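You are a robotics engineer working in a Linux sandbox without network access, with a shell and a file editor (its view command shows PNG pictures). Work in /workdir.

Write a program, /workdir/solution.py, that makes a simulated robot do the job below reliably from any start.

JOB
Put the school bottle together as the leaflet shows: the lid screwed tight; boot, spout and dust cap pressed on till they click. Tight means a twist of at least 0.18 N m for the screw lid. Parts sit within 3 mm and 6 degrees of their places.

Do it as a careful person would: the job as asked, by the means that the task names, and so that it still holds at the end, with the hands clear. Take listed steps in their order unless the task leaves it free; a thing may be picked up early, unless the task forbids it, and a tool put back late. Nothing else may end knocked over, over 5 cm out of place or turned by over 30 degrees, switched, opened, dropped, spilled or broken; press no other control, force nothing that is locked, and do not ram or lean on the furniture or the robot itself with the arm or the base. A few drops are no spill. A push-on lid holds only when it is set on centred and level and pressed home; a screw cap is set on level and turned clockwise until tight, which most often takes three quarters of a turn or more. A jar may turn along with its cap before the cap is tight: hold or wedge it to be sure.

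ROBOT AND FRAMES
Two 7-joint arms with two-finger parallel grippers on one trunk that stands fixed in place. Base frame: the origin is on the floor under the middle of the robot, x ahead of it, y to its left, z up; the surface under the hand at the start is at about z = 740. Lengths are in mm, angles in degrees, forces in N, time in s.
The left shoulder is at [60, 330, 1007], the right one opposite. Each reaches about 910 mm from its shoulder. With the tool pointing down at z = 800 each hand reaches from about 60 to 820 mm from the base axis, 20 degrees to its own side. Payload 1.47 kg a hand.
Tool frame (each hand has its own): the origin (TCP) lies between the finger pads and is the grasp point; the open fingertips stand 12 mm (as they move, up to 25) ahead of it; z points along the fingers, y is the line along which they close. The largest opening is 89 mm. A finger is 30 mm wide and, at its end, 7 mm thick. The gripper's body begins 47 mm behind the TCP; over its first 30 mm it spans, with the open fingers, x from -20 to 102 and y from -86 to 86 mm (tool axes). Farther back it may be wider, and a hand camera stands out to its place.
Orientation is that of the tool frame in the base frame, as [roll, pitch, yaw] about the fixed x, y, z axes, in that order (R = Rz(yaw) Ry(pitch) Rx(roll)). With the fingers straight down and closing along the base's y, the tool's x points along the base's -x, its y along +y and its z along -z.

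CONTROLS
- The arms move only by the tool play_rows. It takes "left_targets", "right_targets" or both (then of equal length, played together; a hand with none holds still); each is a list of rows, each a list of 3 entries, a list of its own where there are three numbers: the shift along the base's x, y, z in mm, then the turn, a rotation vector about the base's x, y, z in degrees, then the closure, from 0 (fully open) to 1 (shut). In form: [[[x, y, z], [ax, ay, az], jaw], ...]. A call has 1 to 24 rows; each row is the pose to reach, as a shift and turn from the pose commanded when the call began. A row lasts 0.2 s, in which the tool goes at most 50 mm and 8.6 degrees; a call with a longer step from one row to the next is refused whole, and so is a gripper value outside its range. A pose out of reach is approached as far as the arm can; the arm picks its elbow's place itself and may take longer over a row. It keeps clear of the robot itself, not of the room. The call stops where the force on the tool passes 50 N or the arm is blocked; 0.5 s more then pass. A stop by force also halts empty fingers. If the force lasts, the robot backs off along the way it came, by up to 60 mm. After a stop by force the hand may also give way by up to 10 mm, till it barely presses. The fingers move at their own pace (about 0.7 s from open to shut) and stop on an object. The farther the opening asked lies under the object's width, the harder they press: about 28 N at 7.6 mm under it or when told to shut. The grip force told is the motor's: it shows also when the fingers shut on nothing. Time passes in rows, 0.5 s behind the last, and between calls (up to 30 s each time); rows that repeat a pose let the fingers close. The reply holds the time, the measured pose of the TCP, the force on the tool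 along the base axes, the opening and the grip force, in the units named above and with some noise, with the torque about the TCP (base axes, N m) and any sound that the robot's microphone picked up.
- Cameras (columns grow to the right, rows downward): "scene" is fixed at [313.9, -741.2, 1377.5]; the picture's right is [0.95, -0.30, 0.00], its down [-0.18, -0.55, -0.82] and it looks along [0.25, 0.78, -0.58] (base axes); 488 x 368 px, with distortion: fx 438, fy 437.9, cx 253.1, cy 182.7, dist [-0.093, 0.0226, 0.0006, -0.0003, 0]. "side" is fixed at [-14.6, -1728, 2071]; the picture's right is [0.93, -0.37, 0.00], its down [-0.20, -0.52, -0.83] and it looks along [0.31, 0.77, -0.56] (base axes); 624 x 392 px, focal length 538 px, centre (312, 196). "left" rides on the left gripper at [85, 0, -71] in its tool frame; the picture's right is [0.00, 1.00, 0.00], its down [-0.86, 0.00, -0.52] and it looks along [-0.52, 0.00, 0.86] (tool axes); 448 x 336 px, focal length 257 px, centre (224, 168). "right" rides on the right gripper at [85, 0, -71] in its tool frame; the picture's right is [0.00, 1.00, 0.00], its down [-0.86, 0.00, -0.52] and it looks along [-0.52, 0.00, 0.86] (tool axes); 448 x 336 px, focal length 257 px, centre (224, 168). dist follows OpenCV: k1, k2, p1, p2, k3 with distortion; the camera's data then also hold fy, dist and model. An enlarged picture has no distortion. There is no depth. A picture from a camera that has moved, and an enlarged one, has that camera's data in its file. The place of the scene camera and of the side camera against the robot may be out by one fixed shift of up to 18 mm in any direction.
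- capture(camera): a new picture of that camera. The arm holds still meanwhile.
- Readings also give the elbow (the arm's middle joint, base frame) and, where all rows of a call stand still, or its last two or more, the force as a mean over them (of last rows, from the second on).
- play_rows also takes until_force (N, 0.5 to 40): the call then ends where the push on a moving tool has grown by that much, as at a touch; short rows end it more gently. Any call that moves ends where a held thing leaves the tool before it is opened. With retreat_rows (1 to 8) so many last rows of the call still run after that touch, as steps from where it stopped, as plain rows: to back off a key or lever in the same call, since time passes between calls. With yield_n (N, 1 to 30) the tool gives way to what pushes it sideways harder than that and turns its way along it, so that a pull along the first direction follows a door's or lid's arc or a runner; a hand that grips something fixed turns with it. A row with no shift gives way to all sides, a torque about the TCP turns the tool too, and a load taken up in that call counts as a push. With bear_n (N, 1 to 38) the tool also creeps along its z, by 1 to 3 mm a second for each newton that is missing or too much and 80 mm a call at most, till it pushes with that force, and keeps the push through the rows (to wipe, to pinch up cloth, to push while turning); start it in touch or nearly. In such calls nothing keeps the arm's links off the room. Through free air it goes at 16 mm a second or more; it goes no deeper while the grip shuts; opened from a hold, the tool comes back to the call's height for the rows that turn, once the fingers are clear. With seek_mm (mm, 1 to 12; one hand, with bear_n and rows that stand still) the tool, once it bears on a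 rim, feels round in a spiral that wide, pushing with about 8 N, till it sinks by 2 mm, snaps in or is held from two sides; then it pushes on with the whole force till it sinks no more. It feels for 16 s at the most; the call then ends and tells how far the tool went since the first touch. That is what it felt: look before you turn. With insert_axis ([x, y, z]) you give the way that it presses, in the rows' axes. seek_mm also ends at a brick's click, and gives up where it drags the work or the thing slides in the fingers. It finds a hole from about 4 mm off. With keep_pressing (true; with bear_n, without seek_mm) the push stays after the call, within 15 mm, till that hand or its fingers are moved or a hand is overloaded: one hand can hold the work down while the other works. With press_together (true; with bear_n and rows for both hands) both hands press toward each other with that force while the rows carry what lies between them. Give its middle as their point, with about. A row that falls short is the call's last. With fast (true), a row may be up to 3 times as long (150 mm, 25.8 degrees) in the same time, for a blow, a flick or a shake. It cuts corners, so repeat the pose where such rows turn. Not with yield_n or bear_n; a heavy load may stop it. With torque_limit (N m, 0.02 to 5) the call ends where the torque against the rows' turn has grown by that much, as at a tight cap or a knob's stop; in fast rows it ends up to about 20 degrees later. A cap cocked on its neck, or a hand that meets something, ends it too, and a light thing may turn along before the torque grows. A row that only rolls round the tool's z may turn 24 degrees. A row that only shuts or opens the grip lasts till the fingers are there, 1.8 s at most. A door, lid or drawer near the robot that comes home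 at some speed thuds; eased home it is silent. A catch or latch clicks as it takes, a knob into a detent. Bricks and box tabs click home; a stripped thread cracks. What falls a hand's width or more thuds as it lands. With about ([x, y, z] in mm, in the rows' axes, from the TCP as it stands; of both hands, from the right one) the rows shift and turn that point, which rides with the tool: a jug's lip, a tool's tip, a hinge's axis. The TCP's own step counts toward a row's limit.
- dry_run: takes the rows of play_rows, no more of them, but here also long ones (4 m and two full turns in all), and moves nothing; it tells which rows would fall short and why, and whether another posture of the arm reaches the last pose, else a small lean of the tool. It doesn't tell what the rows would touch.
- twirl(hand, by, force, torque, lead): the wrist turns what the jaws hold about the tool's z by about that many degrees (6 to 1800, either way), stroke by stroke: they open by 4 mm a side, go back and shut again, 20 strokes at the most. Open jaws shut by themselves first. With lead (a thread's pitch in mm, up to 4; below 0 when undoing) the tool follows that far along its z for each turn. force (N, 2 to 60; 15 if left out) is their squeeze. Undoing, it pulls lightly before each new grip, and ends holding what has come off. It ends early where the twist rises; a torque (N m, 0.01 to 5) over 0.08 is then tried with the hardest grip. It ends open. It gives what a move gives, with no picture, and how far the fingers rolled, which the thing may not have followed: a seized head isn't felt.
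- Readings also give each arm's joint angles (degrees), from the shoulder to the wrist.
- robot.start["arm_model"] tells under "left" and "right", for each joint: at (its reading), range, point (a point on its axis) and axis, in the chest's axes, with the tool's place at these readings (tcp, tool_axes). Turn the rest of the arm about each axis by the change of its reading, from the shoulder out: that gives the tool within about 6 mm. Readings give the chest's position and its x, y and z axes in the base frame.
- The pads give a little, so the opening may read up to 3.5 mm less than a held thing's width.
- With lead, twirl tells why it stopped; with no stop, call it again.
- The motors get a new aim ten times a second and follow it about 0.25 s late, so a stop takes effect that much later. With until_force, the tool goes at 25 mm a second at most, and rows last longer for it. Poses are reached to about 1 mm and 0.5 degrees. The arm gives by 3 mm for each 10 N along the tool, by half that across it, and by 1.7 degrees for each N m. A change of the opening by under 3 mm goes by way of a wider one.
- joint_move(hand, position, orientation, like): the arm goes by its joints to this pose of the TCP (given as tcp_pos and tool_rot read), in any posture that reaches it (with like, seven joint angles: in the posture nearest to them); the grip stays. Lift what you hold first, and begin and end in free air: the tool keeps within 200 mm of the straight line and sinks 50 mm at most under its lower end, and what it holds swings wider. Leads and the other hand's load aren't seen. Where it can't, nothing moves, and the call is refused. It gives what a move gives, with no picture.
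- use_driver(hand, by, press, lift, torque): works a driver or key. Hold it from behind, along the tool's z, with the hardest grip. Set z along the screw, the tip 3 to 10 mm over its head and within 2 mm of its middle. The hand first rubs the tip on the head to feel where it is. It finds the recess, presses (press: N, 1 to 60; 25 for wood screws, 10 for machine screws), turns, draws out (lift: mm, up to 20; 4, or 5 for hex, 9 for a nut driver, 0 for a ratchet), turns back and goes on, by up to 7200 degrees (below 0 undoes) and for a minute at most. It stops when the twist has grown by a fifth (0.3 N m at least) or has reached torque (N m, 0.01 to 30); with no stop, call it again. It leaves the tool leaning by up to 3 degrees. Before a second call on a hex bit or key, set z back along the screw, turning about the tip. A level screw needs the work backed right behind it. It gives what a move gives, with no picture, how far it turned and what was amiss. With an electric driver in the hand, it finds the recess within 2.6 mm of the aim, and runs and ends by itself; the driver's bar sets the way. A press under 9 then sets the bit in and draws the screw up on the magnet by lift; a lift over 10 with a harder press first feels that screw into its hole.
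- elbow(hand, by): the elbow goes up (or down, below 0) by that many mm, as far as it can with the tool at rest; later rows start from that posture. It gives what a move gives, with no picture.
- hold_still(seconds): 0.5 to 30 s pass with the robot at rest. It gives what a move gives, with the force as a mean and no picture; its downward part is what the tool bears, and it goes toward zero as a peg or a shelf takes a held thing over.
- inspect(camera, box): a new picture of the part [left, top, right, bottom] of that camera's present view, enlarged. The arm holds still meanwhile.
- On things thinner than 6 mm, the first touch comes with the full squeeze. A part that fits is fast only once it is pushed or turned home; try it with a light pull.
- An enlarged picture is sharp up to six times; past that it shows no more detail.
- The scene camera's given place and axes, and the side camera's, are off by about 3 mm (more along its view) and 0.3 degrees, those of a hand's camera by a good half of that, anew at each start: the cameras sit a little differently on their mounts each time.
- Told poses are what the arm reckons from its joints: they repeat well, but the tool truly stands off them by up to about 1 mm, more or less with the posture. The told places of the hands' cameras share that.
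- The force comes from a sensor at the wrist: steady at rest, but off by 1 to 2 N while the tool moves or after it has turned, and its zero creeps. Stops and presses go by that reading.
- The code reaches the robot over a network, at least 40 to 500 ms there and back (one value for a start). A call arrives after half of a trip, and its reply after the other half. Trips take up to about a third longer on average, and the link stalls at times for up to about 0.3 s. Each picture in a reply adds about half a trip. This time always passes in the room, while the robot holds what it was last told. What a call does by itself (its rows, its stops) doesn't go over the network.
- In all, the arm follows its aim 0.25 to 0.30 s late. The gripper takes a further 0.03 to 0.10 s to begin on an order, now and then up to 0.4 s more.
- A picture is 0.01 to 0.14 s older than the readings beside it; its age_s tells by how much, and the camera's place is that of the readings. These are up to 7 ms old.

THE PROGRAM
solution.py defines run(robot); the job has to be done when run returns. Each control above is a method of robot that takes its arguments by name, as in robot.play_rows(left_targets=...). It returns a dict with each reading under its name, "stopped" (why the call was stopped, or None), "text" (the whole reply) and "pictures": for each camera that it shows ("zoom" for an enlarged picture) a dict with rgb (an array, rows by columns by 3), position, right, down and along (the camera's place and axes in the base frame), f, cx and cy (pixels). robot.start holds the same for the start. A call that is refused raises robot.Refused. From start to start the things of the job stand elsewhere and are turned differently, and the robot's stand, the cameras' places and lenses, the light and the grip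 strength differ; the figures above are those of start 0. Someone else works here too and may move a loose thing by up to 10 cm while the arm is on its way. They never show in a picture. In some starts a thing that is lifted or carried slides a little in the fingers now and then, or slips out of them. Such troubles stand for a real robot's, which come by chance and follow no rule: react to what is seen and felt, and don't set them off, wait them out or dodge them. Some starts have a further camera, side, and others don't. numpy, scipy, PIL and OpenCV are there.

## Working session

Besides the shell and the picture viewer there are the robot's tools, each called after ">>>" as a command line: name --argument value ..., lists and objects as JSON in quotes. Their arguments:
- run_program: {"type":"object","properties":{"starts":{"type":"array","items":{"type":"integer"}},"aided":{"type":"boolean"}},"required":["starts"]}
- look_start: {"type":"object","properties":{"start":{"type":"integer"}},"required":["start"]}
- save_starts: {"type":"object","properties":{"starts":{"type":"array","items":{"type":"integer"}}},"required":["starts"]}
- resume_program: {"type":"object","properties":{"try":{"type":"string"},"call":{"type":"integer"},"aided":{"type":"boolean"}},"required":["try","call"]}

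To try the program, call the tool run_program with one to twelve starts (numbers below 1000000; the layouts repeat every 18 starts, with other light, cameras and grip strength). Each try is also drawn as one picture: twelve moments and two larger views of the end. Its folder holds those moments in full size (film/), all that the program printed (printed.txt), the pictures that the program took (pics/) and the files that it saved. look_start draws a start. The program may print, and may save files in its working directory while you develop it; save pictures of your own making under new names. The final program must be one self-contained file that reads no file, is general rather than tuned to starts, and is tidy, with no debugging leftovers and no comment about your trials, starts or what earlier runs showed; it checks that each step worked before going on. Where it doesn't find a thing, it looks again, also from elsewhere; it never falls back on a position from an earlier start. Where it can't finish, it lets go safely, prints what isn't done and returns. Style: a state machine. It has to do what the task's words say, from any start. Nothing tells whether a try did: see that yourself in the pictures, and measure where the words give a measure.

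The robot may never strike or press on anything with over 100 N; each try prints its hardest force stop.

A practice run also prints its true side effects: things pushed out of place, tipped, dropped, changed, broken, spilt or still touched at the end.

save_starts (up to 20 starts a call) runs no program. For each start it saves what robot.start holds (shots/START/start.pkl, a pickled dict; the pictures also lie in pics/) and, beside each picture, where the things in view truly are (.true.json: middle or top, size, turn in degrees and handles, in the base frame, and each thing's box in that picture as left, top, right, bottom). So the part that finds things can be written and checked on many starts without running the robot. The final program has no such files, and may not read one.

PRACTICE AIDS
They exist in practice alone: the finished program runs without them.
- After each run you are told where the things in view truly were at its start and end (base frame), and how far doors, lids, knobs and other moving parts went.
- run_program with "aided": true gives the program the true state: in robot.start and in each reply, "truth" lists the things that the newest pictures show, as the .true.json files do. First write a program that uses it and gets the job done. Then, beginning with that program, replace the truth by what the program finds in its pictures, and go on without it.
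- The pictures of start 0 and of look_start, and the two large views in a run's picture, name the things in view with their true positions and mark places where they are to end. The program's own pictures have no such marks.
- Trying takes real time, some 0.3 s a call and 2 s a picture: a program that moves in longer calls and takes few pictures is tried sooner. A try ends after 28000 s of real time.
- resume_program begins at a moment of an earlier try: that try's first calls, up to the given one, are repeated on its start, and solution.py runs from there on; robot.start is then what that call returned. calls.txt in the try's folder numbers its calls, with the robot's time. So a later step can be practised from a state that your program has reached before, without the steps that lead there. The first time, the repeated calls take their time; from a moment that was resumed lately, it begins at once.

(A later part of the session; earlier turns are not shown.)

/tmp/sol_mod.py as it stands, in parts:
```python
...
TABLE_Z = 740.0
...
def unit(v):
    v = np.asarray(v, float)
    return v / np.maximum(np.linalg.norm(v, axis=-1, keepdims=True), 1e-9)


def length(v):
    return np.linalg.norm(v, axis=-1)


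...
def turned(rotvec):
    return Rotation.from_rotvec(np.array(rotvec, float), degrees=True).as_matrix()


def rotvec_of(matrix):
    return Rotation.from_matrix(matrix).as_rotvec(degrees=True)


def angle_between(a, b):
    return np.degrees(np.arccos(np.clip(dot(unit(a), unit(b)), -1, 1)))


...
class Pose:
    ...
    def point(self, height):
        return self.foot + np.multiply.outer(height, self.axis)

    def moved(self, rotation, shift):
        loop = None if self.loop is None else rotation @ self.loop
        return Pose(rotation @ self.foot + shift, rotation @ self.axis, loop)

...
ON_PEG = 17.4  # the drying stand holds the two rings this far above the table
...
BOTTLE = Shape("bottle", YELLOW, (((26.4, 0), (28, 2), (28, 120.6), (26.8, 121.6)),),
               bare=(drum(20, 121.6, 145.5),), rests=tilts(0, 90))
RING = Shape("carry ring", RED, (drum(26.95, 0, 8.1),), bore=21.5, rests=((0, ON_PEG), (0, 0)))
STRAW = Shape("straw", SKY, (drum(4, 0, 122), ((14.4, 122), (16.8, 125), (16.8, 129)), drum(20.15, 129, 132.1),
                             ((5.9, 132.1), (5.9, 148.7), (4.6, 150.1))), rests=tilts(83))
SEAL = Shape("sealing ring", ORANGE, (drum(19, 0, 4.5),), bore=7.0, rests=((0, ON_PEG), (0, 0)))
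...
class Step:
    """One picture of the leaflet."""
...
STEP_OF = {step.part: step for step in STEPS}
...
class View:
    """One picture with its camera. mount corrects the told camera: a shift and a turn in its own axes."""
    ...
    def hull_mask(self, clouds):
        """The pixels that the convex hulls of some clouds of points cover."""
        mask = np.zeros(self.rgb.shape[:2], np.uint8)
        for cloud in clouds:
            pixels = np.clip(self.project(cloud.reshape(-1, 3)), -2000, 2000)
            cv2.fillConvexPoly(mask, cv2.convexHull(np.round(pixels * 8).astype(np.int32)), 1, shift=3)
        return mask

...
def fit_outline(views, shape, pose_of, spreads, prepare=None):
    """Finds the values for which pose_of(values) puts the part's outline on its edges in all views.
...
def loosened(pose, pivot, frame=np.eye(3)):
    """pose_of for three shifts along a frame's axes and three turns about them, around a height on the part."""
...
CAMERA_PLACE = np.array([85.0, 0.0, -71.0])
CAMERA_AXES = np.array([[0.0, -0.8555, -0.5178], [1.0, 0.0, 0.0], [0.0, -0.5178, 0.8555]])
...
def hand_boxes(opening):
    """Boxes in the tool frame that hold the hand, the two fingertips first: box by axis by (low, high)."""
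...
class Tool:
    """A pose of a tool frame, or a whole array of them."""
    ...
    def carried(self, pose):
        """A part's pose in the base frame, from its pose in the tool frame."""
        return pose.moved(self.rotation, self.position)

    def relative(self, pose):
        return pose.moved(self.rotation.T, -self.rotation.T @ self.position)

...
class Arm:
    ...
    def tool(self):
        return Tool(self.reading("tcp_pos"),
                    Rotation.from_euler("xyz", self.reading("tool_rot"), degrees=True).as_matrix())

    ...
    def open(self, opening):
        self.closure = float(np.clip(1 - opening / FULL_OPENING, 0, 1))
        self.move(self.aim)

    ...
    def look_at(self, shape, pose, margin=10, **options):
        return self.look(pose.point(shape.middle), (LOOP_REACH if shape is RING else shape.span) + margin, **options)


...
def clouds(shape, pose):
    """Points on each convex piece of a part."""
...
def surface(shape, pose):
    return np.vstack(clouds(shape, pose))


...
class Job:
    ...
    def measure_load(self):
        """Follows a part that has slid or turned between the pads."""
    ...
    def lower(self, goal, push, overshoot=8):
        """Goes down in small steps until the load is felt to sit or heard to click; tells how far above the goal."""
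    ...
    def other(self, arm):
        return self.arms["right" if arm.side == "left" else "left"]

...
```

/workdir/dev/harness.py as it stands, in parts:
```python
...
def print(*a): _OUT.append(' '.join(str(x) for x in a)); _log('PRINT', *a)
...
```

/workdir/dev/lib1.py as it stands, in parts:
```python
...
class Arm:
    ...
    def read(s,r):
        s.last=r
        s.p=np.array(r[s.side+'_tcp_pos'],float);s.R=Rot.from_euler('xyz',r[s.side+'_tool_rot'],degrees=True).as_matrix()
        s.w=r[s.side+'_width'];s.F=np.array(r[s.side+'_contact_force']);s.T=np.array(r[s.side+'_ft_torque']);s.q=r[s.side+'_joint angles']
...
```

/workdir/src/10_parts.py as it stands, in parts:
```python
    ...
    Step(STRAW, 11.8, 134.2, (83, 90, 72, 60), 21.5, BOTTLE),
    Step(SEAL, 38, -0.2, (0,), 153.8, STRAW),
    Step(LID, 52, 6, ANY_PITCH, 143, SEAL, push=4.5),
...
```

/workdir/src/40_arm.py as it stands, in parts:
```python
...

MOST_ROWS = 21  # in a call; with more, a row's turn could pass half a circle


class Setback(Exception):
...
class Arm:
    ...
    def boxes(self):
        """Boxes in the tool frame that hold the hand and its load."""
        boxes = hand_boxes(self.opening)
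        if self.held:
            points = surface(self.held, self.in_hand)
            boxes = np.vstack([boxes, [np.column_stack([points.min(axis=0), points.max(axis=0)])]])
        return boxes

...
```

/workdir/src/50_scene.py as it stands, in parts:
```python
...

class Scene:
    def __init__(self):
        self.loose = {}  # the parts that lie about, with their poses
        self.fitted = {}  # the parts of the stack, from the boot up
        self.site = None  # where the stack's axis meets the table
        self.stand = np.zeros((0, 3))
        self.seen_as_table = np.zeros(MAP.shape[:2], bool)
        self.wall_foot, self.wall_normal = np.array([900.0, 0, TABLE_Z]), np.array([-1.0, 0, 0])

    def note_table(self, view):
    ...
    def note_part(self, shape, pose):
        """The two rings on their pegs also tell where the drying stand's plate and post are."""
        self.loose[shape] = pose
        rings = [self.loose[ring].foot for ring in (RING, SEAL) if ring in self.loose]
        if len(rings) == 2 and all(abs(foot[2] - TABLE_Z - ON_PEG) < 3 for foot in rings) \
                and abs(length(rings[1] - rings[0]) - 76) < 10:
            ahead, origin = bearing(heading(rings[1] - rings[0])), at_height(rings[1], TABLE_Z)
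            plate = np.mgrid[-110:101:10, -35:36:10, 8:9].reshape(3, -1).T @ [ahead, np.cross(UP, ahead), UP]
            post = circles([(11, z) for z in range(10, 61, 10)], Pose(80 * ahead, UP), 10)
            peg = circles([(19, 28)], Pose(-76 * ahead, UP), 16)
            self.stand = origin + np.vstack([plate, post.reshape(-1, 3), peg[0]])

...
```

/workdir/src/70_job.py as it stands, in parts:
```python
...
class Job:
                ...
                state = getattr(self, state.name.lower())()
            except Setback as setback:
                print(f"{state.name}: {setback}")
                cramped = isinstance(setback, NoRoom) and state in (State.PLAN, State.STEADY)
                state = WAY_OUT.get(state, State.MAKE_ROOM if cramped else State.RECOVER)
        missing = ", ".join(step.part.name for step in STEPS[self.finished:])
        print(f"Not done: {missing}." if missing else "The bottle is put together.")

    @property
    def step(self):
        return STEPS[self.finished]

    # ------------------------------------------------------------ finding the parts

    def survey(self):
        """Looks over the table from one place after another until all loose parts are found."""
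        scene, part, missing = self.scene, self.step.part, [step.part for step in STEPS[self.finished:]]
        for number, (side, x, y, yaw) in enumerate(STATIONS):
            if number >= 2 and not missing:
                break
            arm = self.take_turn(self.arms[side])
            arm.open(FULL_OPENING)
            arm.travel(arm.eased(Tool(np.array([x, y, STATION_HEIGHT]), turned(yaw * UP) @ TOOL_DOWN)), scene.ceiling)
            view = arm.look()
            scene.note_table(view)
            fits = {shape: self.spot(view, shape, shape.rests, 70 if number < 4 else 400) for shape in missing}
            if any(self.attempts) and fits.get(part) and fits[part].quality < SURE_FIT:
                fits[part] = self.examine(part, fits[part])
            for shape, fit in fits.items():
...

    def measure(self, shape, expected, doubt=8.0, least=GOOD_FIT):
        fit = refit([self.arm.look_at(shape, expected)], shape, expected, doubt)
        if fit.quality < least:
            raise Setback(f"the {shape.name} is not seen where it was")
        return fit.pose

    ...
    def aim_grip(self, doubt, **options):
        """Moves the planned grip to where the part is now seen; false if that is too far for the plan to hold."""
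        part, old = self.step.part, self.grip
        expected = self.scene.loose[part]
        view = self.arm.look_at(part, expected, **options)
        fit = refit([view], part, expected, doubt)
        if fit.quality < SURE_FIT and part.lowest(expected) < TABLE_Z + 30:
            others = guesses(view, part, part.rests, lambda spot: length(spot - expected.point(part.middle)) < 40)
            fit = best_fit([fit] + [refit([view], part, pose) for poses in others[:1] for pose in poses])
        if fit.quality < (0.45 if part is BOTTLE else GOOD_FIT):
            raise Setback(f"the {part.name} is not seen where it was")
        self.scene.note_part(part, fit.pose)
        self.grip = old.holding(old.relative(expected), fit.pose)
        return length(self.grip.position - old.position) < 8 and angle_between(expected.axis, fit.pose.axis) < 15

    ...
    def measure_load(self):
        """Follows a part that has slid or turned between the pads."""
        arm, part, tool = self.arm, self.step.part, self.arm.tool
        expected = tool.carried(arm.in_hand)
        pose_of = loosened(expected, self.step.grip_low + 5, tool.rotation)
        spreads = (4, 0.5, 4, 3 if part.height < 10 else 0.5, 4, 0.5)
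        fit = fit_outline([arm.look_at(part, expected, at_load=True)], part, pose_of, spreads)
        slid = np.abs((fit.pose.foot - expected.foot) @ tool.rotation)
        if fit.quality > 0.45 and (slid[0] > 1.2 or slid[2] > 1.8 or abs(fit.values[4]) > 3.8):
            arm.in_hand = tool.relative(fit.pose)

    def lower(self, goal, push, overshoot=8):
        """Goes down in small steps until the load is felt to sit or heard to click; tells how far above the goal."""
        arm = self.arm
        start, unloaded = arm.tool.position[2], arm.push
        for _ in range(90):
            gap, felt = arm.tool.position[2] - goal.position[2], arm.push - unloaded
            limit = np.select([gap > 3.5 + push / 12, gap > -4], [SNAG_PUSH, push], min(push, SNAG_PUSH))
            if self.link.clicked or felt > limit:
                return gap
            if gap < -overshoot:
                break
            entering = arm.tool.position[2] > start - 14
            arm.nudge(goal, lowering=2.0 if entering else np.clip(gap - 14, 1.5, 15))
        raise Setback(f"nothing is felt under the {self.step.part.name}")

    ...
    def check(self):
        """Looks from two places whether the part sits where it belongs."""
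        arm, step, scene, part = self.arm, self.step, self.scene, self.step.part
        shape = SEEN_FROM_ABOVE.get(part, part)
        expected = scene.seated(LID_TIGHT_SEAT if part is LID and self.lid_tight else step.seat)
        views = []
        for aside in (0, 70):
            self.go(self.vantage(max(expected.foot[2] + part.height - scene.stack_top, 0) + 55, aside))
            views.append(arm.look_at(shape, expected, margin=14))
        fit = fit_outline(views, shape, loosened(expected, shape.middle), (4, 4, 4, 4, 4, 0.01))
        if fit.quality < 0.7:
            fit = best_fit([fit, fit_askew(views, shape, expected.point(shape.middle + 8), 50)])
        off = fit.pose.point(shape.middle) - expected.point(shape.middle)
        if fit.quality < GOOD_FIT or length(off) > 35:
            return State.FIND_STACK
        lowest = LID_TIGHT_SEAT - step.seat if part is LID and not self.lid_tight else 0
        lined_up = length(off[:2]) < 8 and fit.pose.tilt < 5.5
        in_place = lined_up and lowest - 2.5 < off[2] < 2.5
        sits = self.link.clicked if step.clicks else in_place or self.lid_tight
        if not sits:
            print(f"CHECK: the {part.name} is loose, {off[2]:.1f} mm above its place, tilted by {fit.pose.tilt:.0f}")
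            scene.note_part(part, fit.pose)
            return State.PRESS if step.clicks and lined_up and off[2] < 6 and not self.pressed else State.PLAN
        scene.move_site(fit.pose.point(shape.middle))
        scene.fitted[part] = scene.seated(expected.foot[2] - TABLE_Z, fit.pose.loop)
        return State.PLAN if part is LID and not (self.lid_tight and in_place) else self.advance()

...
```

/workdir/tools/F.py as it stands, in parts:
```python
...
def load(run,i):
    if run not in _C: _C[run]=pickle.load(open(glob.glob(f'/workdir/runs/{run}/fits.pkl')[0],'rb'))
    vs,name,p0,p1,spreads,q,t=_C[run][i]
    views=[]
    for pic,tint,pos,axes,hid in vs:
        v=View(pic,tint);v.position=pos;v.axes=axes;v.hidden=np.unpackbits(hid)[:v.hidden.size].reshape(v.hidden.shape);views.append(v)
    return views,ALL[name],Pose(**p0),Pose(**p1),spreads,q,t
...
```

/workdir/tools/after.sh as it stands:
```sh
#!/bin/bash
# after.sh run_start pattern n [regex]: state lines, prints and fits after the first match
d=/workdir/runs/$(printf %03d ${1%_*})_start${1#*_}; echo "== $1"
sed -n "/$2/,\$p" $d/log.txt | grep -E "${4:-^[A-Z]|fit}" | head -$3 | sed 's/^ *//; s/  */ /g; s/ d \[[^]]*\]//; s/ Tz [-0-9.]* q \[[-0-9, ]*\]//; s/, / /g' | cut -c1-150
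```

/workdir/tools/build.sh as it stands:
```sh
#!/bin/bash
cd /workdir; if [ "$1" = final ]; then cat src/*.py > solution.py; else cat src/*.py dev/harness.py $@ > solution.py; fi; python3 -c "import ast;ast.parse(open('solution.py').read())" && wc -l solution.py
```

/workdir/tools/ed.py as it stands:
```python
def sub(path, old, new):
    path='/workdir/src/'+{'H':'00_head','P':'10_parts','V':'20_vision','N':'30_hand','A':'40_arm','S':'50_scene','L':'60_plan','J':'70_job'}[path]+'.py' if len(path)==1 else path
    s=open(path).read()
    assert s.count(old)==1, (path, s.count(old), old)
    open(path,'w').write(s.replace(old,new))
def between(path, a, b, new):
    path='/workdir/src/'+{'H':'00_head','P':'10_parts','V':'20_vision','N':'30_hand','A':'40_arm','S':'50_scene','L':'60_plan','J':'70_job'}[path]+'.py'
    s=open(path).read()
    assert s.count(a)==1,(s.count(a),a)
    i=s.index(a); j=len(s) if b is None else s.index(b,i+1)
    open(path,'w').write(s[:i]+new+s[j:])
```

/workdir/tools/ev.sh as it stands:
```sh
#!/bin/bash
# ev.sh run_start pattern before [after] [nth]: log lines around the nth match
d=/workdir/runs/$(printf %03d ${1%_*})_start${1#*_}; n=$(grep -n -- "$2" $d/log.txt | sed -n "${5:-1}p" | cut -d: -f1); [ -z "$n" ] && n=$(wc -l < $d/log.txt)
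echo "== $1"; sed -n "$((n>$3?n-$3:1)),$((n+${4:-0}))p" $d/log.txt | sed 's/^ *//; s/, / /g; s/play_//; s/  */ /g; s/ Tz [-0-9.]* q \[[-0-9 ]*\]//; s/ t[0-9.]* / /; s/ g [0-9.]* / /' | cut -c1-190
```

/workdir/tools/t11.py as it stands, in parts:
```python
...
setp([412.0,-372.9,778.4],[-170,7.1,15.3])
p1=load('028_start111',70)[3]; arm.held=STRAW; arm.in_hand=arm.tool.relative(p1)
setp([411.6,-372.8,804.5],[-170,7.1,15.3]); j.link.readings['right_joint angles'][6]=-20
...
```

View /workdir/view/a.png

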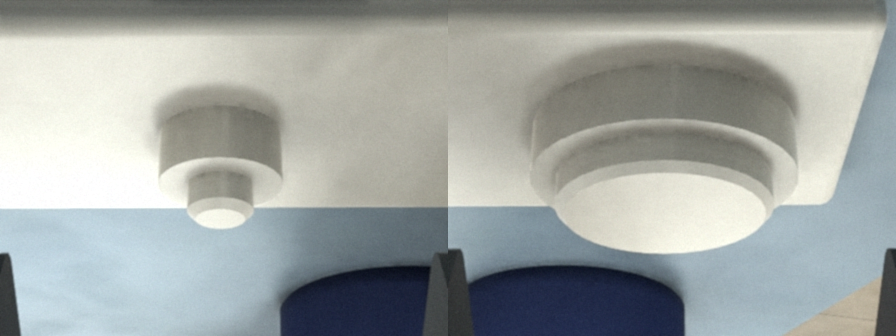

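```bash
cd /workdir; tools/ev.sh 28_104 "PRINT CHECK" 10 1;  tools/after.sh 28_104 "PRINT CHECK" 16; tools/ev.sh 28_104 "PRINT GRASP" 5 0; cd tools; cat > t12.py <<'E'
from F import *
import json
from PIL import Image
def pic(n):
    d=json.load(open(f'/workdir/runs/028_start111/pics/{n}.json')); print(d.keys()) if n=='187_right' else 0
    d['rgb']=np.array(Image.open(f'/workdir/runs/028_start111/pics/{n}.png').convert('RGB')); return d
def T(p,r): return Tool(np.array(p,float),Rotation.from_euler('xyz',r,degrees=True).as_matrix())
ih=T([412.0,-372.9,778.4],[-170,7.1,15.3]).relative(load('028_start111',70)[3]); ih=replace(ih,foot=ih.foot*[1,0,1],axis=unit(ih.axis*[1,0,1]))
v0=load('028_start111',70)[0][0]
mount=np.r_[v0.told_axes.T@(v0.position-v0.told_position), rotvec_of(v0.told_axes.T@v0.axes)]
for n,t in (('187_right',T([504.3,151.2,1052.6],[175.8,-9.0,70.4])),('189_right',T([447.9,128.5,1050.7],[-179.9,0,70.1]))):
    v=View(pic(n),v0.tint,mount); e=t.carried(ih)
    for a in (0,-15,-30,15,30):
        po=loosened(e,139.2,t.rotation); s=po(np.array([0,0,0,0,a,0.]))
        f=fit_outline([v],STRAW,loosened(s,139.2,t.rotation),(4,.5,4,.5,4,.5)); print(n,a,round(f.quality,2),f.count,f.values.round(1))
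E
python3 t12.py
```

```text
== 28_104
#147 r 2 [427.4 131.6 945.1] [-179.8 0.3 150.0] w 71.6 F [0.0 -0.3 -0.2]
#149 r 3 [471.5 77.2 945.3] [-179.8 -0.1 130.1] w 71.6 F [0.0 0.0 -1.2]
fit66 #150 carry ring q0.54 n228 at [427.4 131.4 868.4] tilt 1.7 d [ 0.9 -0.8 -2.4 -0.3 -1.6 0. ] err [ 1.5 -0.1 -2.6] true tilt 0
fit67 #150 carry ring q0.62 n228 at [427.2 131.4 869. ] tilt 5.2 d [ 0.7 -0.8 -9.9 -0.2 -5.2 0. ] err [ 1.3 -0.1 -2. ] true tilt 0
fit68 #150 carry ring q0.53 n230 at [427.2 131.6 869.3] tilt 7.1 d [ 0.3 -0.1 -3.8 -11.4 -7.4 -1.7] err [ 1.3 0. -1.7] true tilt 0
fit69 #150 carry ring q0.59 n229 at [427.3 131.4 868.6] tilt 4.6 d [ 0.4 -0.7 -6.3 0.1 -4.6 0. ] err [ 1.4 -0.2 -2.4] true tilt 0
fit70 #150 carry ring q0.65 n230 at [427.3 131.4 869. ] tilt 7.2 d [ 1.1 -0.9 -8.1 4.8 1. 0.5] err [ 1.3 -0.2 -2. ] true tilt 0
fit71 #150 carry ring q0.62 n274 at [427.2 132. 870.9] tilt 15.3 d [ 0.4 -0.3 -4.4 -0.6 -12.5 3.4] err [ 1.3 0.5 -0.1] true tilt 0
fit72 #150 carry ring q0.56 n261 at [426.3 131.7 871.6] tilt 21.3 d [ 0.9 -0.2 -5.9 -2.9 -0.5 -1.1] err [0.4 0.1 0.6] true tilt 0
fit73 #150 carry ring q0.62 n273 at [427.4 131.8 870.1] tilt 16.4 d [ 0.6 -0.8 -5.5 9.4 1.4 0.5] err [ 1.5 0.2 -0.9] true tilt 0
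PRINT CHECK: the carry ring is loose -1.9 mm above its place tilted by 7
PLAN carry ring right #150 t202.6
== 28_104
PRINT CHECK: the carry ring is loose -1.9 mm above its place tilted by 7
PLAN carry ring right #150 t202.6
APPROACH carry ring right #150 t202.6
fit74 #153 carry ring q0.63 n144 at [427.3 131.4 869.9] tilt 5.3 err [ 1.4 -0.1 -1.1] true tilt 0
GRASP carry ring right #153 t207.4
fit75 #156 carry ring q0.58 n144 at [426.7 131.3 870.3] tilt 1.8 err [ 0.8 -0.2 -0.7] true tilt 0
CARRY carry ring right #159 t216.7
fit76 #162 bottle's mouth q1.00 n54 at [427.2 131.8 890.2] tilt 0.0 err [ 0.2 -0.2 -0.3] true tilt 0
SET_ON carry ring right #162 t223.1
fit77 #164 carry ring q0.88 n144 at [428.1 131. 917.4] tilt 1.1 err [ 1. -0. -0.6] true tilt 2
CHECK carry ring right #188 t249.8
fit78 #192 carry ring q0.77 n228 at [427.4 131.5 870.7] tilt 0.9 err [ 0.4 -0.3 -0.3] true tilt 0
PLAN straw right #192 t252.3
APPROACH straw right #192 t252.3
fit79 #197 straw q0.96 n201 at [ 673. -242.5 753.3] tilt 83.0 err [ 0. -0.5 0.3] true tilt 83
GRASP straw right #197 t261.6
== 28_104
fit103 #400 dust cap q0.00 n222 at [633.2 138. 763.8] tilt 0.0 d [0. 0. 0. 0. 0. 0.] err [53.2 12. -0.2] true tilt 0
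fit104 #400 dust cap q0.93 n69 at [580.1 125.3 763.8] tilt 0.0 d [-11.5 -5.8 -0. -0. 0. -0. ] err [ 0.1 -0.7 -0.2] true tilt 0
fit105 #400 dust cap q0.44 n94 at [583.9 132.7 764.3] tilt 89.2 d [-5. -1.8 -0.7 -0.2 -0.8 7.1] err [3.9 6.7 0.3] true tilt 0
fit106 #400 dust cap q0.13 n98 at [586.4 128.6 763.5] tilt 91.8 d [-5.2 -5.3 -1.5 -1.5 -1.1 -6. ] err [ 6.4 2.6 -0.5] true tilt 0
fit107 #400 dust cap q0.06 n100 at [591.2 130. 763.8] tilt 180.0 d [-0.4 -1. -0. -0. -0. 0. ] err [11.2 4. -0.2] true tilt 0
PRINT GRASP: the dust cap is not between the fingers
dict_keys(['position', 'right', 'down', 'along', 'f', 'cx', 'cy', 'age_s'])
187_right 0 0.81 195 [ -1.    0.1   6.7  -0.  -13.1   0. ]
187_right -15 1.0 204 [-0.2  0.1  5.9  0.  -4.7 -0. ]
187_right -30 1.0 206 [ 0.2  0.1  5.1  0.   8.8 -0. ]
187_right 15 0.36 169 [-0.   0.4  5.7  0.1 -3.2  0.4]
187_right 30 0.2 149 [ 0.7  0.   0.5  0.  -0.   0. ]
189_right 0 0.77 196 [ -0.6   0.2   6.3  -0.  -13.1   0.1]
189_right -15 0.96 205 [-0.1  0.2  5.4 -0.  -4.8  0. ]
189_right -30 0.95 205 [ 0.4  0.2  4.6 -0.   8.4  0. ]
189_right 15 0.26 170 [ 1.4 -0.   1.4  0.   0.   0. ]
189_right 30 0.19 149 [ 0.9  0.   0.6  0.  -0.   0. ]
```

```bash
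cd /workdir/tools; python3 F.py -l 28_104:66,78; cd ..; for f in runs/028_*/log.txt runs/020*/log.txt; do sed -n '/^CHECK carry/,$p' $f | grep -m1 fit | sed 's/.* q/q/; s/ at \[[^]]*\]//; s/ d \[[^]]*\]//;s/  */ /g'; done | paste - - 
```

```text
q0.74 n237 tilt 1.0 err [ 0.3 -0.8 -0.5] true tilt 0	q0.00 n232 tilt 0.0 err [-11.8 123.9 108.8] true tilt 0
q0.77 n231 tilt 0.7 err [ 0.2 -0.2 0.1] true tilt 0	q0.78 n230 tilt 2.2 err [-0.6 0.2 -0.5] true tilt 0
q0.54 n228 tilt 1.7 err [ 1.5 -0.1 -2.6] true tilt 0	q0.74 n231 tilt 0.8 err [ 0.4 0.8 -0.3] true tilt 0
q0.78 n233 tilt 1.5 err [ 0.2 -0.1 -0.5] true tilt 0	q0.75 n232 tilt 0.7 err [-0.5 1. -0.3] true tilt 0
q0.74 n234 tilt 0.6 err [-0.7 0.4 -0.3] true tilt 0	q0.78 n229 tilt 0.4 err [ 0.8 1. -0.2] true tilt 0
q0.77 n235 tilt 1.3 err [ 0.6 0.9 -0.5] true tilt 0	q0.78 n234 tilt 0.3 err [ 0.1 -0.5 -0.8] true tilt 0
q0.76 n233 tilt 1.4 err [ 0.1 1. -0.2] true tilt 0	q0.78 n241 tilt 1.2 err [-0. -0.4 -0.8] true tilt 0
q0.75 n235 tilt 0.7 err [ 0.3 0.3 -0.2] true tilt 0	q0.78 n241 tilt 0.3 err [ 0.4 0.6 -0.3] true tilt 0
q0.77 n233 tilt 0.9 err [-0.7 -0. -0.6] true tilt 0	q0.76 n238 tilt 2.2 err [ 1.5 -1.3 -0.4] true tilt 0
q0.76 n238 tilt 0.9 err [-0. -0.9 -0.8] true tilt 0	q0.73 n230 tilt 1.2 err [ 0.7 0.2 -0.6] true tilt 0
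q0.77 n233 tilt 1.1 err [-1.1 0.1 0.4] true tilt 0	q0.76 n238 tilt 1.7 err [ 0.6 0.2 -0.2] true tilt 0
q0.00 n236 tilt 0.0 err [ 2.8 371.9 113.8] true tilt 20	q0.76 n232 tilt 1.3 err [ 0.9 0.5 -0.3] true tilt 0
```

View /workdir/view/a.png

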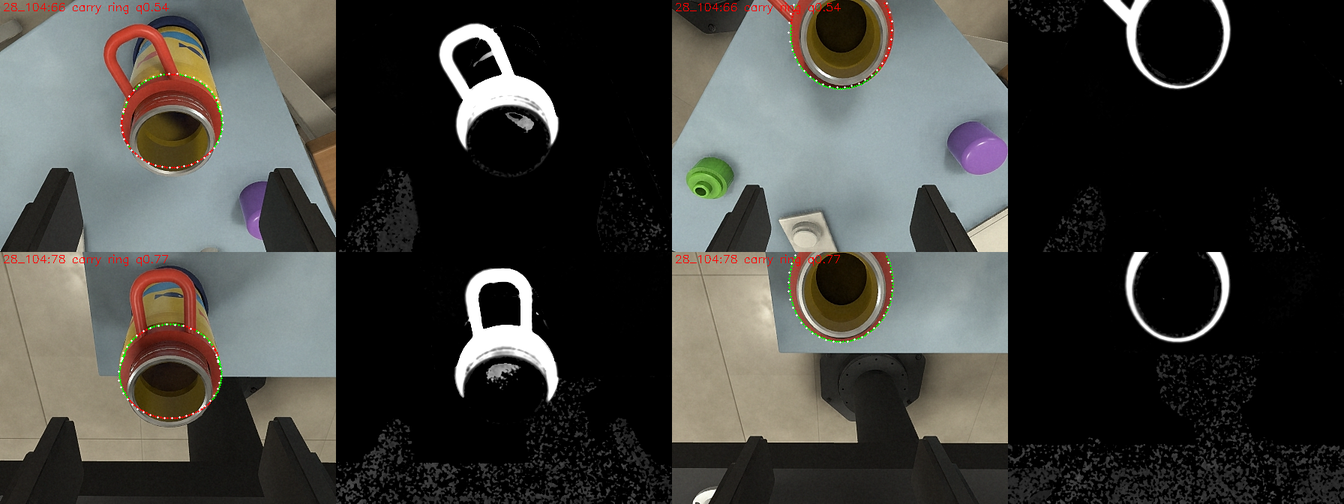

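```bash
cd /workdir/tools; cat > e.py <<'E'
from ed import *
sub('P',"Step(SEAL, 38, -0.2,","Step(SEAL, 38, -3,")
sub('A','''        """Boxes in the tool frame that hold the hand and its load."""
        boxes = hand_boxes(self.opening)
        if self.held:
            points = surface(self.held, self.in_hand)
''','''        """Boxes in the tool frame that hold the hand and its load; one that sticks out sideways may droop."""
        boxes = hand_boxes(self.opening)
        if self.held:
            drooping = self.in_hand.moved(turned([0, MOST_DROOP * self.in_hand.axis[0], 0]), 0)
            points = np.vstack([surface(self.held, pose) for pose in (self.in_hand, drooping)])
''')
sub('A',"""MOST_ROWS = 21  # in a call; with more, a row's turn could pass half a circle
""","""MOST_ROWS = 21  # in a call; with more, a row's turn could pass half a circle
MOST_DROOP = 40.0  # how far a part may turn between the pads
""")
between('J','''        expected = tool.carried(arm.in_hand)
        pose_of = loosened(expected, self.step.grip_low + 5, tool.rotation)''','''    def lower(''','''        expected, pivot = tool.carried(arm.in_hand), self.step.grip_low + 5
        view = arm.look_at(part, expected, at_load=True)

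        def fit_from(pose, droop=0.0):
            start = loosened(pose, pivot, tool.rotation)(np.array([0, 0, 0, 0, droop, 0]))
            spreads = (4, 0.5, 4, 3 if part.height < 10 else 0.5, 4, 0.5)
            return fit_outline([view], part, loosened(start, pivot, tool.rotation), spreads)

        fit = fit_from(expected)
        if fit.quality < 0.7:
            others = [fit_from(expected, share * MOST_DROOP) for share in (-1, -0.5, 0.5, 1)]
            fit = max([fit] + others, key=lambda other: other.quality + 0.15 * (other is fit))
        slid = np.abs((fit.pose.point(pivot) - expected.point(pivot)) @ tool.rotation)
        swung = angle_between(fit.pose.axis, expected.axis) > (1.5 if part is STRAW else 3.8)
        if fit.quality > 0.45 and (slid[0] > 1.2 or slid[2] > 1.8 or swung):
            arm.in_hand = tool.relative(fit_from(fit_from(fit.pose).pose).pose if swung else fit.pose)

''')
sub('J',"""        view = self.arm.look_at(part, expected, **options)
""","""        view = self.look_at(part, expected, **options)
""")
sub('J',"""            views.append(arm.look_at(shape, expected, margin=14))
""","""            views.append(self.look_at(shape, expected, margin=14))
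""")
sub('J','''        """Looks from two places whether the part sits where it belongs."""
        arm, step, scene, part = self.arm, self.step, self.scene, self.step.part''','''        """Looks from two places whether the part sits where it belongs."""
        step, scene, part = self.step, self.scene, self.step.part''')
sub('J','''    def measure(self, shape, expected''','''    def look_at(self, shape, pose, **options):
        view = self.arm.look_at(shape, pose, **options)
        if shape is RING:  # the bottle's neck may hide its far side
            view.hidden |= view.hull_mask(clouds(BOTTLE, self.scene.fitted[BOTTLE])[-1:])
        return view

    def measure(self, shape, expected''')
between('S','''        """The two rings on their pegs also''','''            ahead, origin =''','''        """The rings on their pegs also tell where the drying stand's plate and post are."""
        before, self.loose[shape] = self.loose.get(shape), pose
        if shape is SEAL and on_peg(before) and on_peg(pose):
            self.stand = self.stand + pose.foot - before.foot
        rings = [self.loose[ring].foot for ring in (RING, SEAL) if on_peg(self.loose.get(ring))]
        if len(rings) == 2 and abs(length(rings[1] - rings[0]) - 76) < 10:
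''')
sub('S','''class Scene:
''','''def on_peg(pose):
    return pose is not None and abs(pose.foot[2] - TABLE_Z - ON_PEG) < 3


class Scene:
''')
E
python3 e.py; cd ..; for p in bottle "carry ring" "sealing ring" lid spout "dust cap"; do echo "$p"; for f in runs/028_*/log.txt runs/020*/log.txt; do sed -n "/^SET_ON $p/,\$p" $f | grep -m1 fit | sed 's/.* q/q/; s/ n[0-9]* at \[[^]]*\] tilt [0-9.]*//; s/ err.*true//; s/  */ /g'; done | awk '{q=substr($1,2); if (q<0.8 || $NF>2) print}' | tr '\n' ';'; echo; done
```

```text
bottle
q0.74 d [ 0.3 0.3 0.4 -0.1 -0.5 0. ] tilt 0;q0.58 d [-1.1 0.2 1.2 0.1 1. -0. ] tilt 0;q0.67 d [ 1.7 -0.1 -0.5 0.2 -0.3 0. ] tilt 0;q0.58 d [-0.3 -0.4 0.3 0.1 0.1 -0. ] tilt 0;q0.68 d [-0.3 -0.1 0.8 -0.1 -0.4 -0. ] tilt 0;q0.69 d [ 0.5 0.1 0.1 -0.2 -0.4 -0. ] tilt 0;q0.66 d [-0.2 0.5 0.1 -0.1 -0.1 -0. ] tilt 0;q0.70 d [ 0.2 0. 0.3 0.2 -0.2 -0. ] tilt 0;q0.64 d [ 0.4 0.3 0.7 -0.2 0. 0. ] tilt 0;q0.60 d [-0.2 -0.1 -0. 0.1 -0.2 0. ] tilt 0;q0.70 d [ 1. 0.2 0.3 0.2 -0.1 0. ] tilt 0;q0.66 d [-0.7 0.1 0.6 0.1 -0.4 0. ] tilt 0;q0.66 d [-0.1 0.2 0.3 -0.1 0. -0. ] tilt 0;q0.58 d [ 1.2 0.2 0.2 -0.1 -0.7 -0. ] tilt 0;q0.60 d [ 0.1 -0.1 -0.1 0.2 0.1 -0. ] tilt 0;q0.75 d [ 0.7 -0.1 0.5 0. -0.4 0. ] tilt 0;q0.77 d [ 1.3 0.3 0.2 0.1 -0.4 0. ] tilt 0;q0.57 d [ 0.3 -0.5 0.6 0.2 -0.1 0. ] tilt 0;q0.70 d [-0.2 -0.4 0.8 0.1 0.1 0. ] tilt 0;q0.71 d [ 1. 0.2 0.4 -0.1 -0.2 -0. ] tilt 0;q0.66 d [ 0.5 -0.5 0.8 0.5 -0.2 0. ] tilt 0;q0.63 d [ 0.5 0.2 1.8 -0.2 0.2 0. ] tilt 0;q0.61 d [-0.8 0.3 1.3 -0. -0.5 0. ] tilt 0;q0.67 d [ 0.8 0.2 -0. 0.2 -0.2 -0. ] tilt 0;
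carry ring
q0.77 d [-0.1 -0. -0.3 0.2 -0.1 0. ] tilt 0;q0.77 d [ 0.6 -0.6 0.1 0.5 -0.1 -0. ] tilt 0;
sealing ring
q0.96 d [-0.9 0.3 -1.2 -3.3 -0.3 0. ] tilt 4;q0.88 d [ 0.7 -0.4 -1.3 -3.7 -0.5 -0. ] tilt 4;q0.94 d [-0.2 0.4 -1. 2.3 -0.3 0. ] tilt 3;q1.00 d [ 0.9 -0.6 -0.6 2.6 -0.2 0. ] tilt 3;q0.90 d [-0.1 0.1 -0.7 -2.8 -0.6 -0. ] tilt 3;q0.84 d [ 0. -0. -1. -2.3 -0.3 -0. ] tilt 3;q0.91 d [-0.5 -0.1 -0.8 -2.8 -0.3 -0. ] tilt 3;q0.89 d [ 0.2 -0.4 -0.8 3.7 -0.8 -0. ] tilt 4;q0.94 d [-0.1 0.1 -1.2 2.3 -0.3 0. ] tilt 3;q0.91 d [ 0.3 -0.1 -1.5 3. -0.3 0. ] tilt 3;
lid
q0.69 d [-1.1 -0.2 0.3 -0. 0.4 0. ] tilt 0;q0.72 d [-0.7 0.4 -0.6 0.1 0.4 -0. ] tilt 0;q0.69 d [ 0.6 0.1 -0.5 -0. 0.1 0. ] tilt 0;q0.69 d [0.5 0.6 0.2 0.1 0.3 0. ] tilt 0;q0.70 d [ 0.5 0.7 -0.1 0.1 0.1 0. ] tilt 0;q0.75 d [ 0.7 0.2 0.5 0. -0.1 -0. ] tilt 0;q0.63 d [ 0.7 -0.2 0.2 -0.1 0.6 0. ] tilt 0;q0.70 d [ 0.3 -0. 0.5 -0.1 0.6 0. ] tilt 0;q0.78 d [-0.6 0.2 0.1 -0.1 0.3 0. ] tilt 0;q0.76 d [-0.9 0.4 0.1 0. 0.5 -0. ] tilt 0;q0.79 d [-0. -0.5 -0.2 -0.1 0.4 0. ] tilt 1;q0.76 d [-0.1 -0.1 -0.3 -0.1 -0.1 0. ] tilt 0;q0.64 d [ 0.1 0.1 0.1 0. 0.3 -0. ] tilt 0;q0.73 d [ 0.2 -0.5 0. -0. 0. 0. ] tilt 0;q0.73 d [-0. -0.2 -0.3 0. 0.1 0. ] tilt 0;q0.67 d [-0. -0.8 0.3 0. 0.5 -0. ] tilt 0;q0.72 d [-0.1 0. 0.1 -0.2 0.1 0. ] tilt 0;q0.72 d [ 0.5 0.5 -0.6 0. -0.3 -0. ] tilt 0;q0.76 d [-0.5 0.2 0.2 -0. 0.8 -0. ] tilt 0;q0.75 d [-0.7 0.7 -0. 0. 0.4 -0. ] tilt 0;q0.74 d [ 0.4 -0.2 -0.2 0.1 -0.1 -0. ] tilt 0;
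spout
q0.74 d [ 0.3 0.5 0.3 0.2 -0.1 -0. ] tilt 0;q0.73 d [ 0.3 0.4 0.2 0. -0.5 0. ] tilt 0;q0.54 d [ 0.3 0.5 -0.3 0.1 -0.2 0. ] tilt 0;q0.68 d [-0.6 0.4 0. 0.1 -0.1 -0. ] tilt 0;q0.68 d [-0.4 -0.2 0.7 0.1 -2.8 0. ] tilt 0;q0.30 d [ 4.7 -0.3 -0.4 -0.1 -0.4 -0. ] tilt 0;q0.64 d [ 0.1 0.7 -0.2 0.1 0. 0. ] tilt 0;q0.74 d [-0.5 0.3 0.6 0. 0.2 -0. ] tilt 0;q0.79 d [ 0.1 0.6 -0.2 0. -0.6 0. ] tilt 0;q0.71 d [-0.2 -0.2 -0. -0. -0.3 -0. ] tilt 0;q0.61 d [ 0. -0.2 -0.3 -0.1 -0.2 -0. ] tilt 0;q0.70 d [-0.1 0. 0.8 -0.1 -2.8 -0. ] tilt 0;q0.68 d [-0.1 0.2 0.1 -0. -0.1 -0. ] tilt 0;q0.66 d [-0.3 0.1 0.4 0.1 0.1 0. ] tilt 1;q0.48 d [-0.1 -0.2 -1.5 0. -0.4 0. ] tilt 0;q0.57 d [-0.8 0.1 0.1 0.1 -0.2 0. ] tilt 0;q0.62 d [-0.9 0.5 0.1 0.2 -0.3 -0.1] tilt 1;q0.51 d [ 0.4 -0.3 -0.7 0. -0.6 0. ] tilt 0;
dust cap
q0.70 d [-0.4 0.4 0.4 0.1 0.3 0. ] tilt 0;q0.63 d [-0.4 -0.2 0. -0. -0.7 -0. ] tilt 0;q0.71 d [ 0.8 0.3 0.2 -0.1 0.2 -0. ] tilt 0;q0.72 d [ 0.3 0.8 -0.1 -0. 0.3 0. ] tilt 0;q0.67 d [-0.9 -0.8 0.5 -0. -1.8 -0. ] tilt 0;q0.51 d [ 0.3 0.5 -0.2 -0.1 -0.6 0. ] tilt 0;q0.68 d [-0.3 -0.5 0.4 0. 0.2 -0. ] tilt 0;q0.67 d [ 0.3 0.5 0.1 -0.1 0.4 0. ] tilt 0;q0.57 d [-0.3 -0.1 0.1 0. -0.8 -0. ] tilt 1;q0.66 d [-0.1 0.6 -0. -0.1 -0.2 -0. ] tilt 0;q0.59 d [-0.1 0.5 0.7 -0.1 0. -0. ] tilt 0;q0.70 d [-0.3 0.1 0.6 0. 0.1 -0. ] tilt 0;q0.73 d [ 0.1 0.4 -0.3 -0. 0.4 0. ] tilt 0;q0.65 d [ 0.7 -0.2 -0.5 -0. -4.5 -0. ] tilt 0;q0.68 d [-0.7 0.2 0.3 -0. 0.5 0. ] tilt 0;q0.54 d [-0.4 0.3 0.3 -0. 0.3 0. ] tilt 0;q0.68 d [ 0.1 0.8 -0.5 0. 0.2 -0. ] tilt 1;q0.57 d [-0.1 0. -0.3 -0. 0.1 0. ] tilt 0;q0.63 d [ 0.3 -0.4 0.2 0.1 0.5 -0. ] tilt 0;q0.75 d [-0.4 -0.3 0. 0.2 0.4 -0. ] tilt 0;
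```

```bash
cd /workdir; tools/build.sh final; cat tools/S.py | head -8; cd tools; cat > t13.py <<'E'
from F import *
import re,os
from multiprocessing import Pool
from types import SimpleNamespace as NS
def one(a):
    run,i,name=a
    vs,sh,p0,p1,sp,q,t=load(run,i); v=vs[0]
    R=v.told_axes@CAMERA_AXES.T; R=Rotation.from_matrix(R).as_matrix(); tool=Tool(v.told_position-R@CAMERA_PLACE,R)
    arm=NS(tool=tool,in_hand=tool.relative(p0),look_at=lambda *a,**k:v); old=arm.in_hand
    Job.measure_load(NS(arm=arm,step=STEP_OF[sh]))
    if arm.in_hand is not old: return f"{run} {name} q{q:.2f} foot {(arm.in_hand.foot-old.foot).round(1)} ang {angle_between(arm.in_hand.axis,old.axis):.1f} true {t['tilt']}"
jobs=[]
for f in sorted(glob.glob('/workdir/runs/0[12]*/log.txt')):
    run=f.split('/')[-2]
    if int(run[:3]) not in (19,20,28): continue
    for m in re.finditer(r'^SET_ON (.*) (?:left|right) #.*\n(?:    #.*\n)+  fit(\d+) ',open(f).read(),re.M): jobs.append((run,int(m[2]),m[1]))
print(len(jobs))
for r in Pool(4).map(one,jobs):
    if r: print(r)
E
time python3 t13.py
```

```text
1803 solution.py
import glob,sys,types
_src=''.join(open(f).read() for f in sorted(glob.glob('/workdir/src/*.py')))
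open('/tmp/sol_mod.py','w').write(_src);sys.path.insert(0,'/tmp')
from sol_mod import *
import sol_mod as M
import pickle,time,json
from PIL import Image
np.set_printoptions(precision=2,suppress=True,linewidth=200)
205
019_start0 straw q0.92 foot [-1.   0.2  0.7] ang 0.3 true 0
019_start0 dust cap q0.66 foot [-0.4 -0.2 -2.8] ang 12.1 true 0
019_start1 bottle q0.64 foot [ 0.3 -0.1  5.7] ang 0.4 true 0
019_start1 sealing ring q0.81 foot [ 0.4  0.5 -2.8] ang 2.4 true 3
019_start12 dust cap q0.65 foot [-0.7 -0.2 -3.7] ang 15.8 true 0
019_start14 dust cap q0.73 foot [-0.6 -0.7  0.3] ang 1.3 true 0
019_start15 bottle q0.74 foot [0.6 0.4 1.6] ang 0.4 true 0
019_start15 straw q0.85 foot [-1.6  1.   4.9] ang 1.1 true 2
019_start15 dust cap q0.78 foot [-0.8 -0.1 26.7] ang 0.2 true 0
020_start16 dust cap q0.65 foot [-0.9 -0.2 -3. ] ang 14.2 true 0
020_start17 bottle q0.77 foot [0.5 0.1 0.2] ang 0.4 true 0
020_start17 straw q0.89 foot [-1.1  0.7 -0.9] ang 0.9 true 1
020_start7 bottle q0.63 foot [0.8 0.6 1.8] ang 0.3 true 0
020_start7 straw q0.93 foot [-1.3  0.5  9.9] ang 3.5 true 4
020_start9 straw q0.87 foot [-1.9  0.8  0.6] ang 0.4 true 0
028_start100 straw q0.92 foot [-1.6  0.3  4.1] ang 1.0 true 1
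028_start101 straw q0.88 foot [-1.6  1.7  0.7] ang 0.5 true 0
028_start102 bottle q0.67 foot [ 1.1 -0.5 -0.5] ang 0.4 true 0
028_start102 straw q0.94 foot [ 0.8 -0.7  1.2] ang 0.4 true 0
028_start103 carry ring q0.83 foot [ 1.2 -0.  -0.5] ang 0.8 true 0
028_start103 sealing ring q0.97 foot [-1.3  0.4 -1. ] ang 2.3 true 2
028_start105 straw q0.88 foot [-1.2  0.4  0.5] ang 0.2 true 1
028_start108 straw q0.91 foot [-1.9 -0.4  2. ] ang 0.3 true 0
028_start109 carry ring q0.82 foot [-1.4  0.3  0.1] ang 0.5 true 0
028_start109 spout q0.30 foot [1.1 0.  4.7] ang 2.1 true 0
028_start110 straw q0.93 foot [-1.3 -0.4  1. ] ang 0.3 true 1
real	0m21.080s
user	0m36.990s
sys	0m3.457s
```

```bash
cd /workdir/tools; cat > e.py <<'E'
from ed import *
between('A','''    @property
    def boxes(self):''','''            boxes = np.vstack(''','''    @property
    def droop(self):
        """How far a load that sticks out sideways may turn between the pads, about the tool's y."""
        return 40.0 * round(self.in_hand.axis[0])

    @property
    def boxes(self):
        """Boxes in the tool frame that hold the hand and its load."""
        boxes = hand_boxes(self.opening)
        if self.held:
            drooping = self.in_hand.moved(turned([0, self.droop, 0]), 0)
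            points = np.vstack([surface(self.held, pose) for pose in (self.in_hand, drooping)])
''')
sub('A',"""MOST_DROOP = 40.0  # how far a part may turn between the pads
""","")
between('J','''
        def fit_from(pose''','''    def lower(''','''        spreads = (4, 0.5, 4, 3 if part.height < 10 else 0.5, 4, 0.5)
        starts = [loosened(expected, pivot, tool.rotation)(np.array([0, 0, 0, 0, angle, 0]))
                  for angle in np.unique(np.linspace(0, arm.droop, 8))]
        fit = max((fit_outline([view], part, loosened(start, pivot, tool.rotation), spreads) for start in starts),
                  key=lambda fit: fit.quality - 0.02 * abs(fit.values[4]))
        slid = np.abs((fit.pose.point(pivot) - expected.point(pivot)) @ tool.rotation)
        swung = angle_between(fit.pose.axis, expected.axis) > (1.5 if part is STRAW else 5)
        if fit.quality > 0.45 and (slid[0] > 1.2 or slid[2] > 1.8 or swung):
            arm.in_hand = tool.relative(fit.pose)

''')
sub('J',"(1.5 if part is STRAW else 5)","(1.5 if part.height > 100 else 5)")
E
python3 e.py; cat >> t12.py <<'E'
    from types import SimpleNamespace as NS
    arm=NS(tool=t,in_hand=ih,look_at=lambda *a,**k:v,droop=-40.); t0=time.time(); Job.measure_load(NS(arm=arm,step=STEP_OF[STRAW])); print('->',angle_between(arm.in_hand.axis,ih.axis),time.time()-t0)
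E
python3 t12.py | grep -- '->'; sed -i 's/; old=arm.in_hand/; old=arm.in_hand; arm.droop=40.*round(old.axis[0])/' t13.py; python3 t13.py
```

```text
-> 20.34098621787292 0.3266756534576416
-> 20.58502318367822 0.389162540435791
205
019_start0 straw q0.92 foot [-1.   0.2  0.7] ang 0.3 true 0
019_start0 dust cap q0.66 foot [-0.4 -0.2 -0.9] ang 4.7 true 0
019_start1 bottle q0.64 foot [ 0.3 -0.1  5.7] ang 0.4 true 0
019_start1 sealing ring q0.81 foot [ 0.4  0.5 -2.8] ang 2.4 true 3
019_start12 dust cap q0.65 foot [-0.5 -0.1 -1.7] ang 6.9 true 0
019_start15 bottle q0.74 foot [0.6 0.4 1.6] ang 0.4 true 0
019_start15 straw q0.85 foot [-1.6  1.   4.9] ang 1.1 true 2
019_start15 dust cap q0.78 foot [-0.8 -0.1 26.7] ang 0.2 true 0
020_start17 bottle q0.77 foot [0.5 0.1 0.2] ang 0.4 true 0
020_start17 straw q0.89 foot [-1.1  0.7 -0.9] ang 0.9 true 1
020_start7 bottle q0.63 foot [0.8 0.6 1.8] ang 0.3 true 0
020_start7 straw q0.93 foot [-1.3  0.4 10.3] ang 3.8 true 4
020_start9 straw q0.87 foot [-1.9  0.8  0.6] ang 0.4 true 0
028_start100 straw q0.92 foot [-1.6  0.3  4.1] ang 1.0 true 1
028_start101 straw q0.88 foot [-1.6  1.7  0.7] ang 0.5 true 0
028_start102 bottle q0.67 foot [ 1.1 -0.5 -0.5] ang 0.4 true 0
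028_start102 straw q0.94 foot [ 0.8 -0.7  1.2] ang 0.4 true 0
028_start103 carry ring q0.83 foot [ 1.2 -0.  -0.5] ang 0.8 true 0
028_start103 sealing ring q0.97 foot [-1.3  0.4 -1. ] ang 2.3 true 2
028_start105 straw q0.88 foot [-1.2  0.4  0.5] ang 0.2 true 1
028_start108 straw q0.91 foot [-1.9 -0.4  2. ] ang 0.3 true 0
028_start109 carry ring q0.82 foot [-1.4  0.3  0.1] ang 0.5 true 0
028_start109 spout q0.30 foot [1.1 0.  4.7] ang 2.1 true 0
028_start110 straw q0.93 foot [-1.3 -0.4  1. ] ang 0.3 true 1
```

```bash
cd /workdir; tools/build.sh
```

```text
1857 solution.py
```

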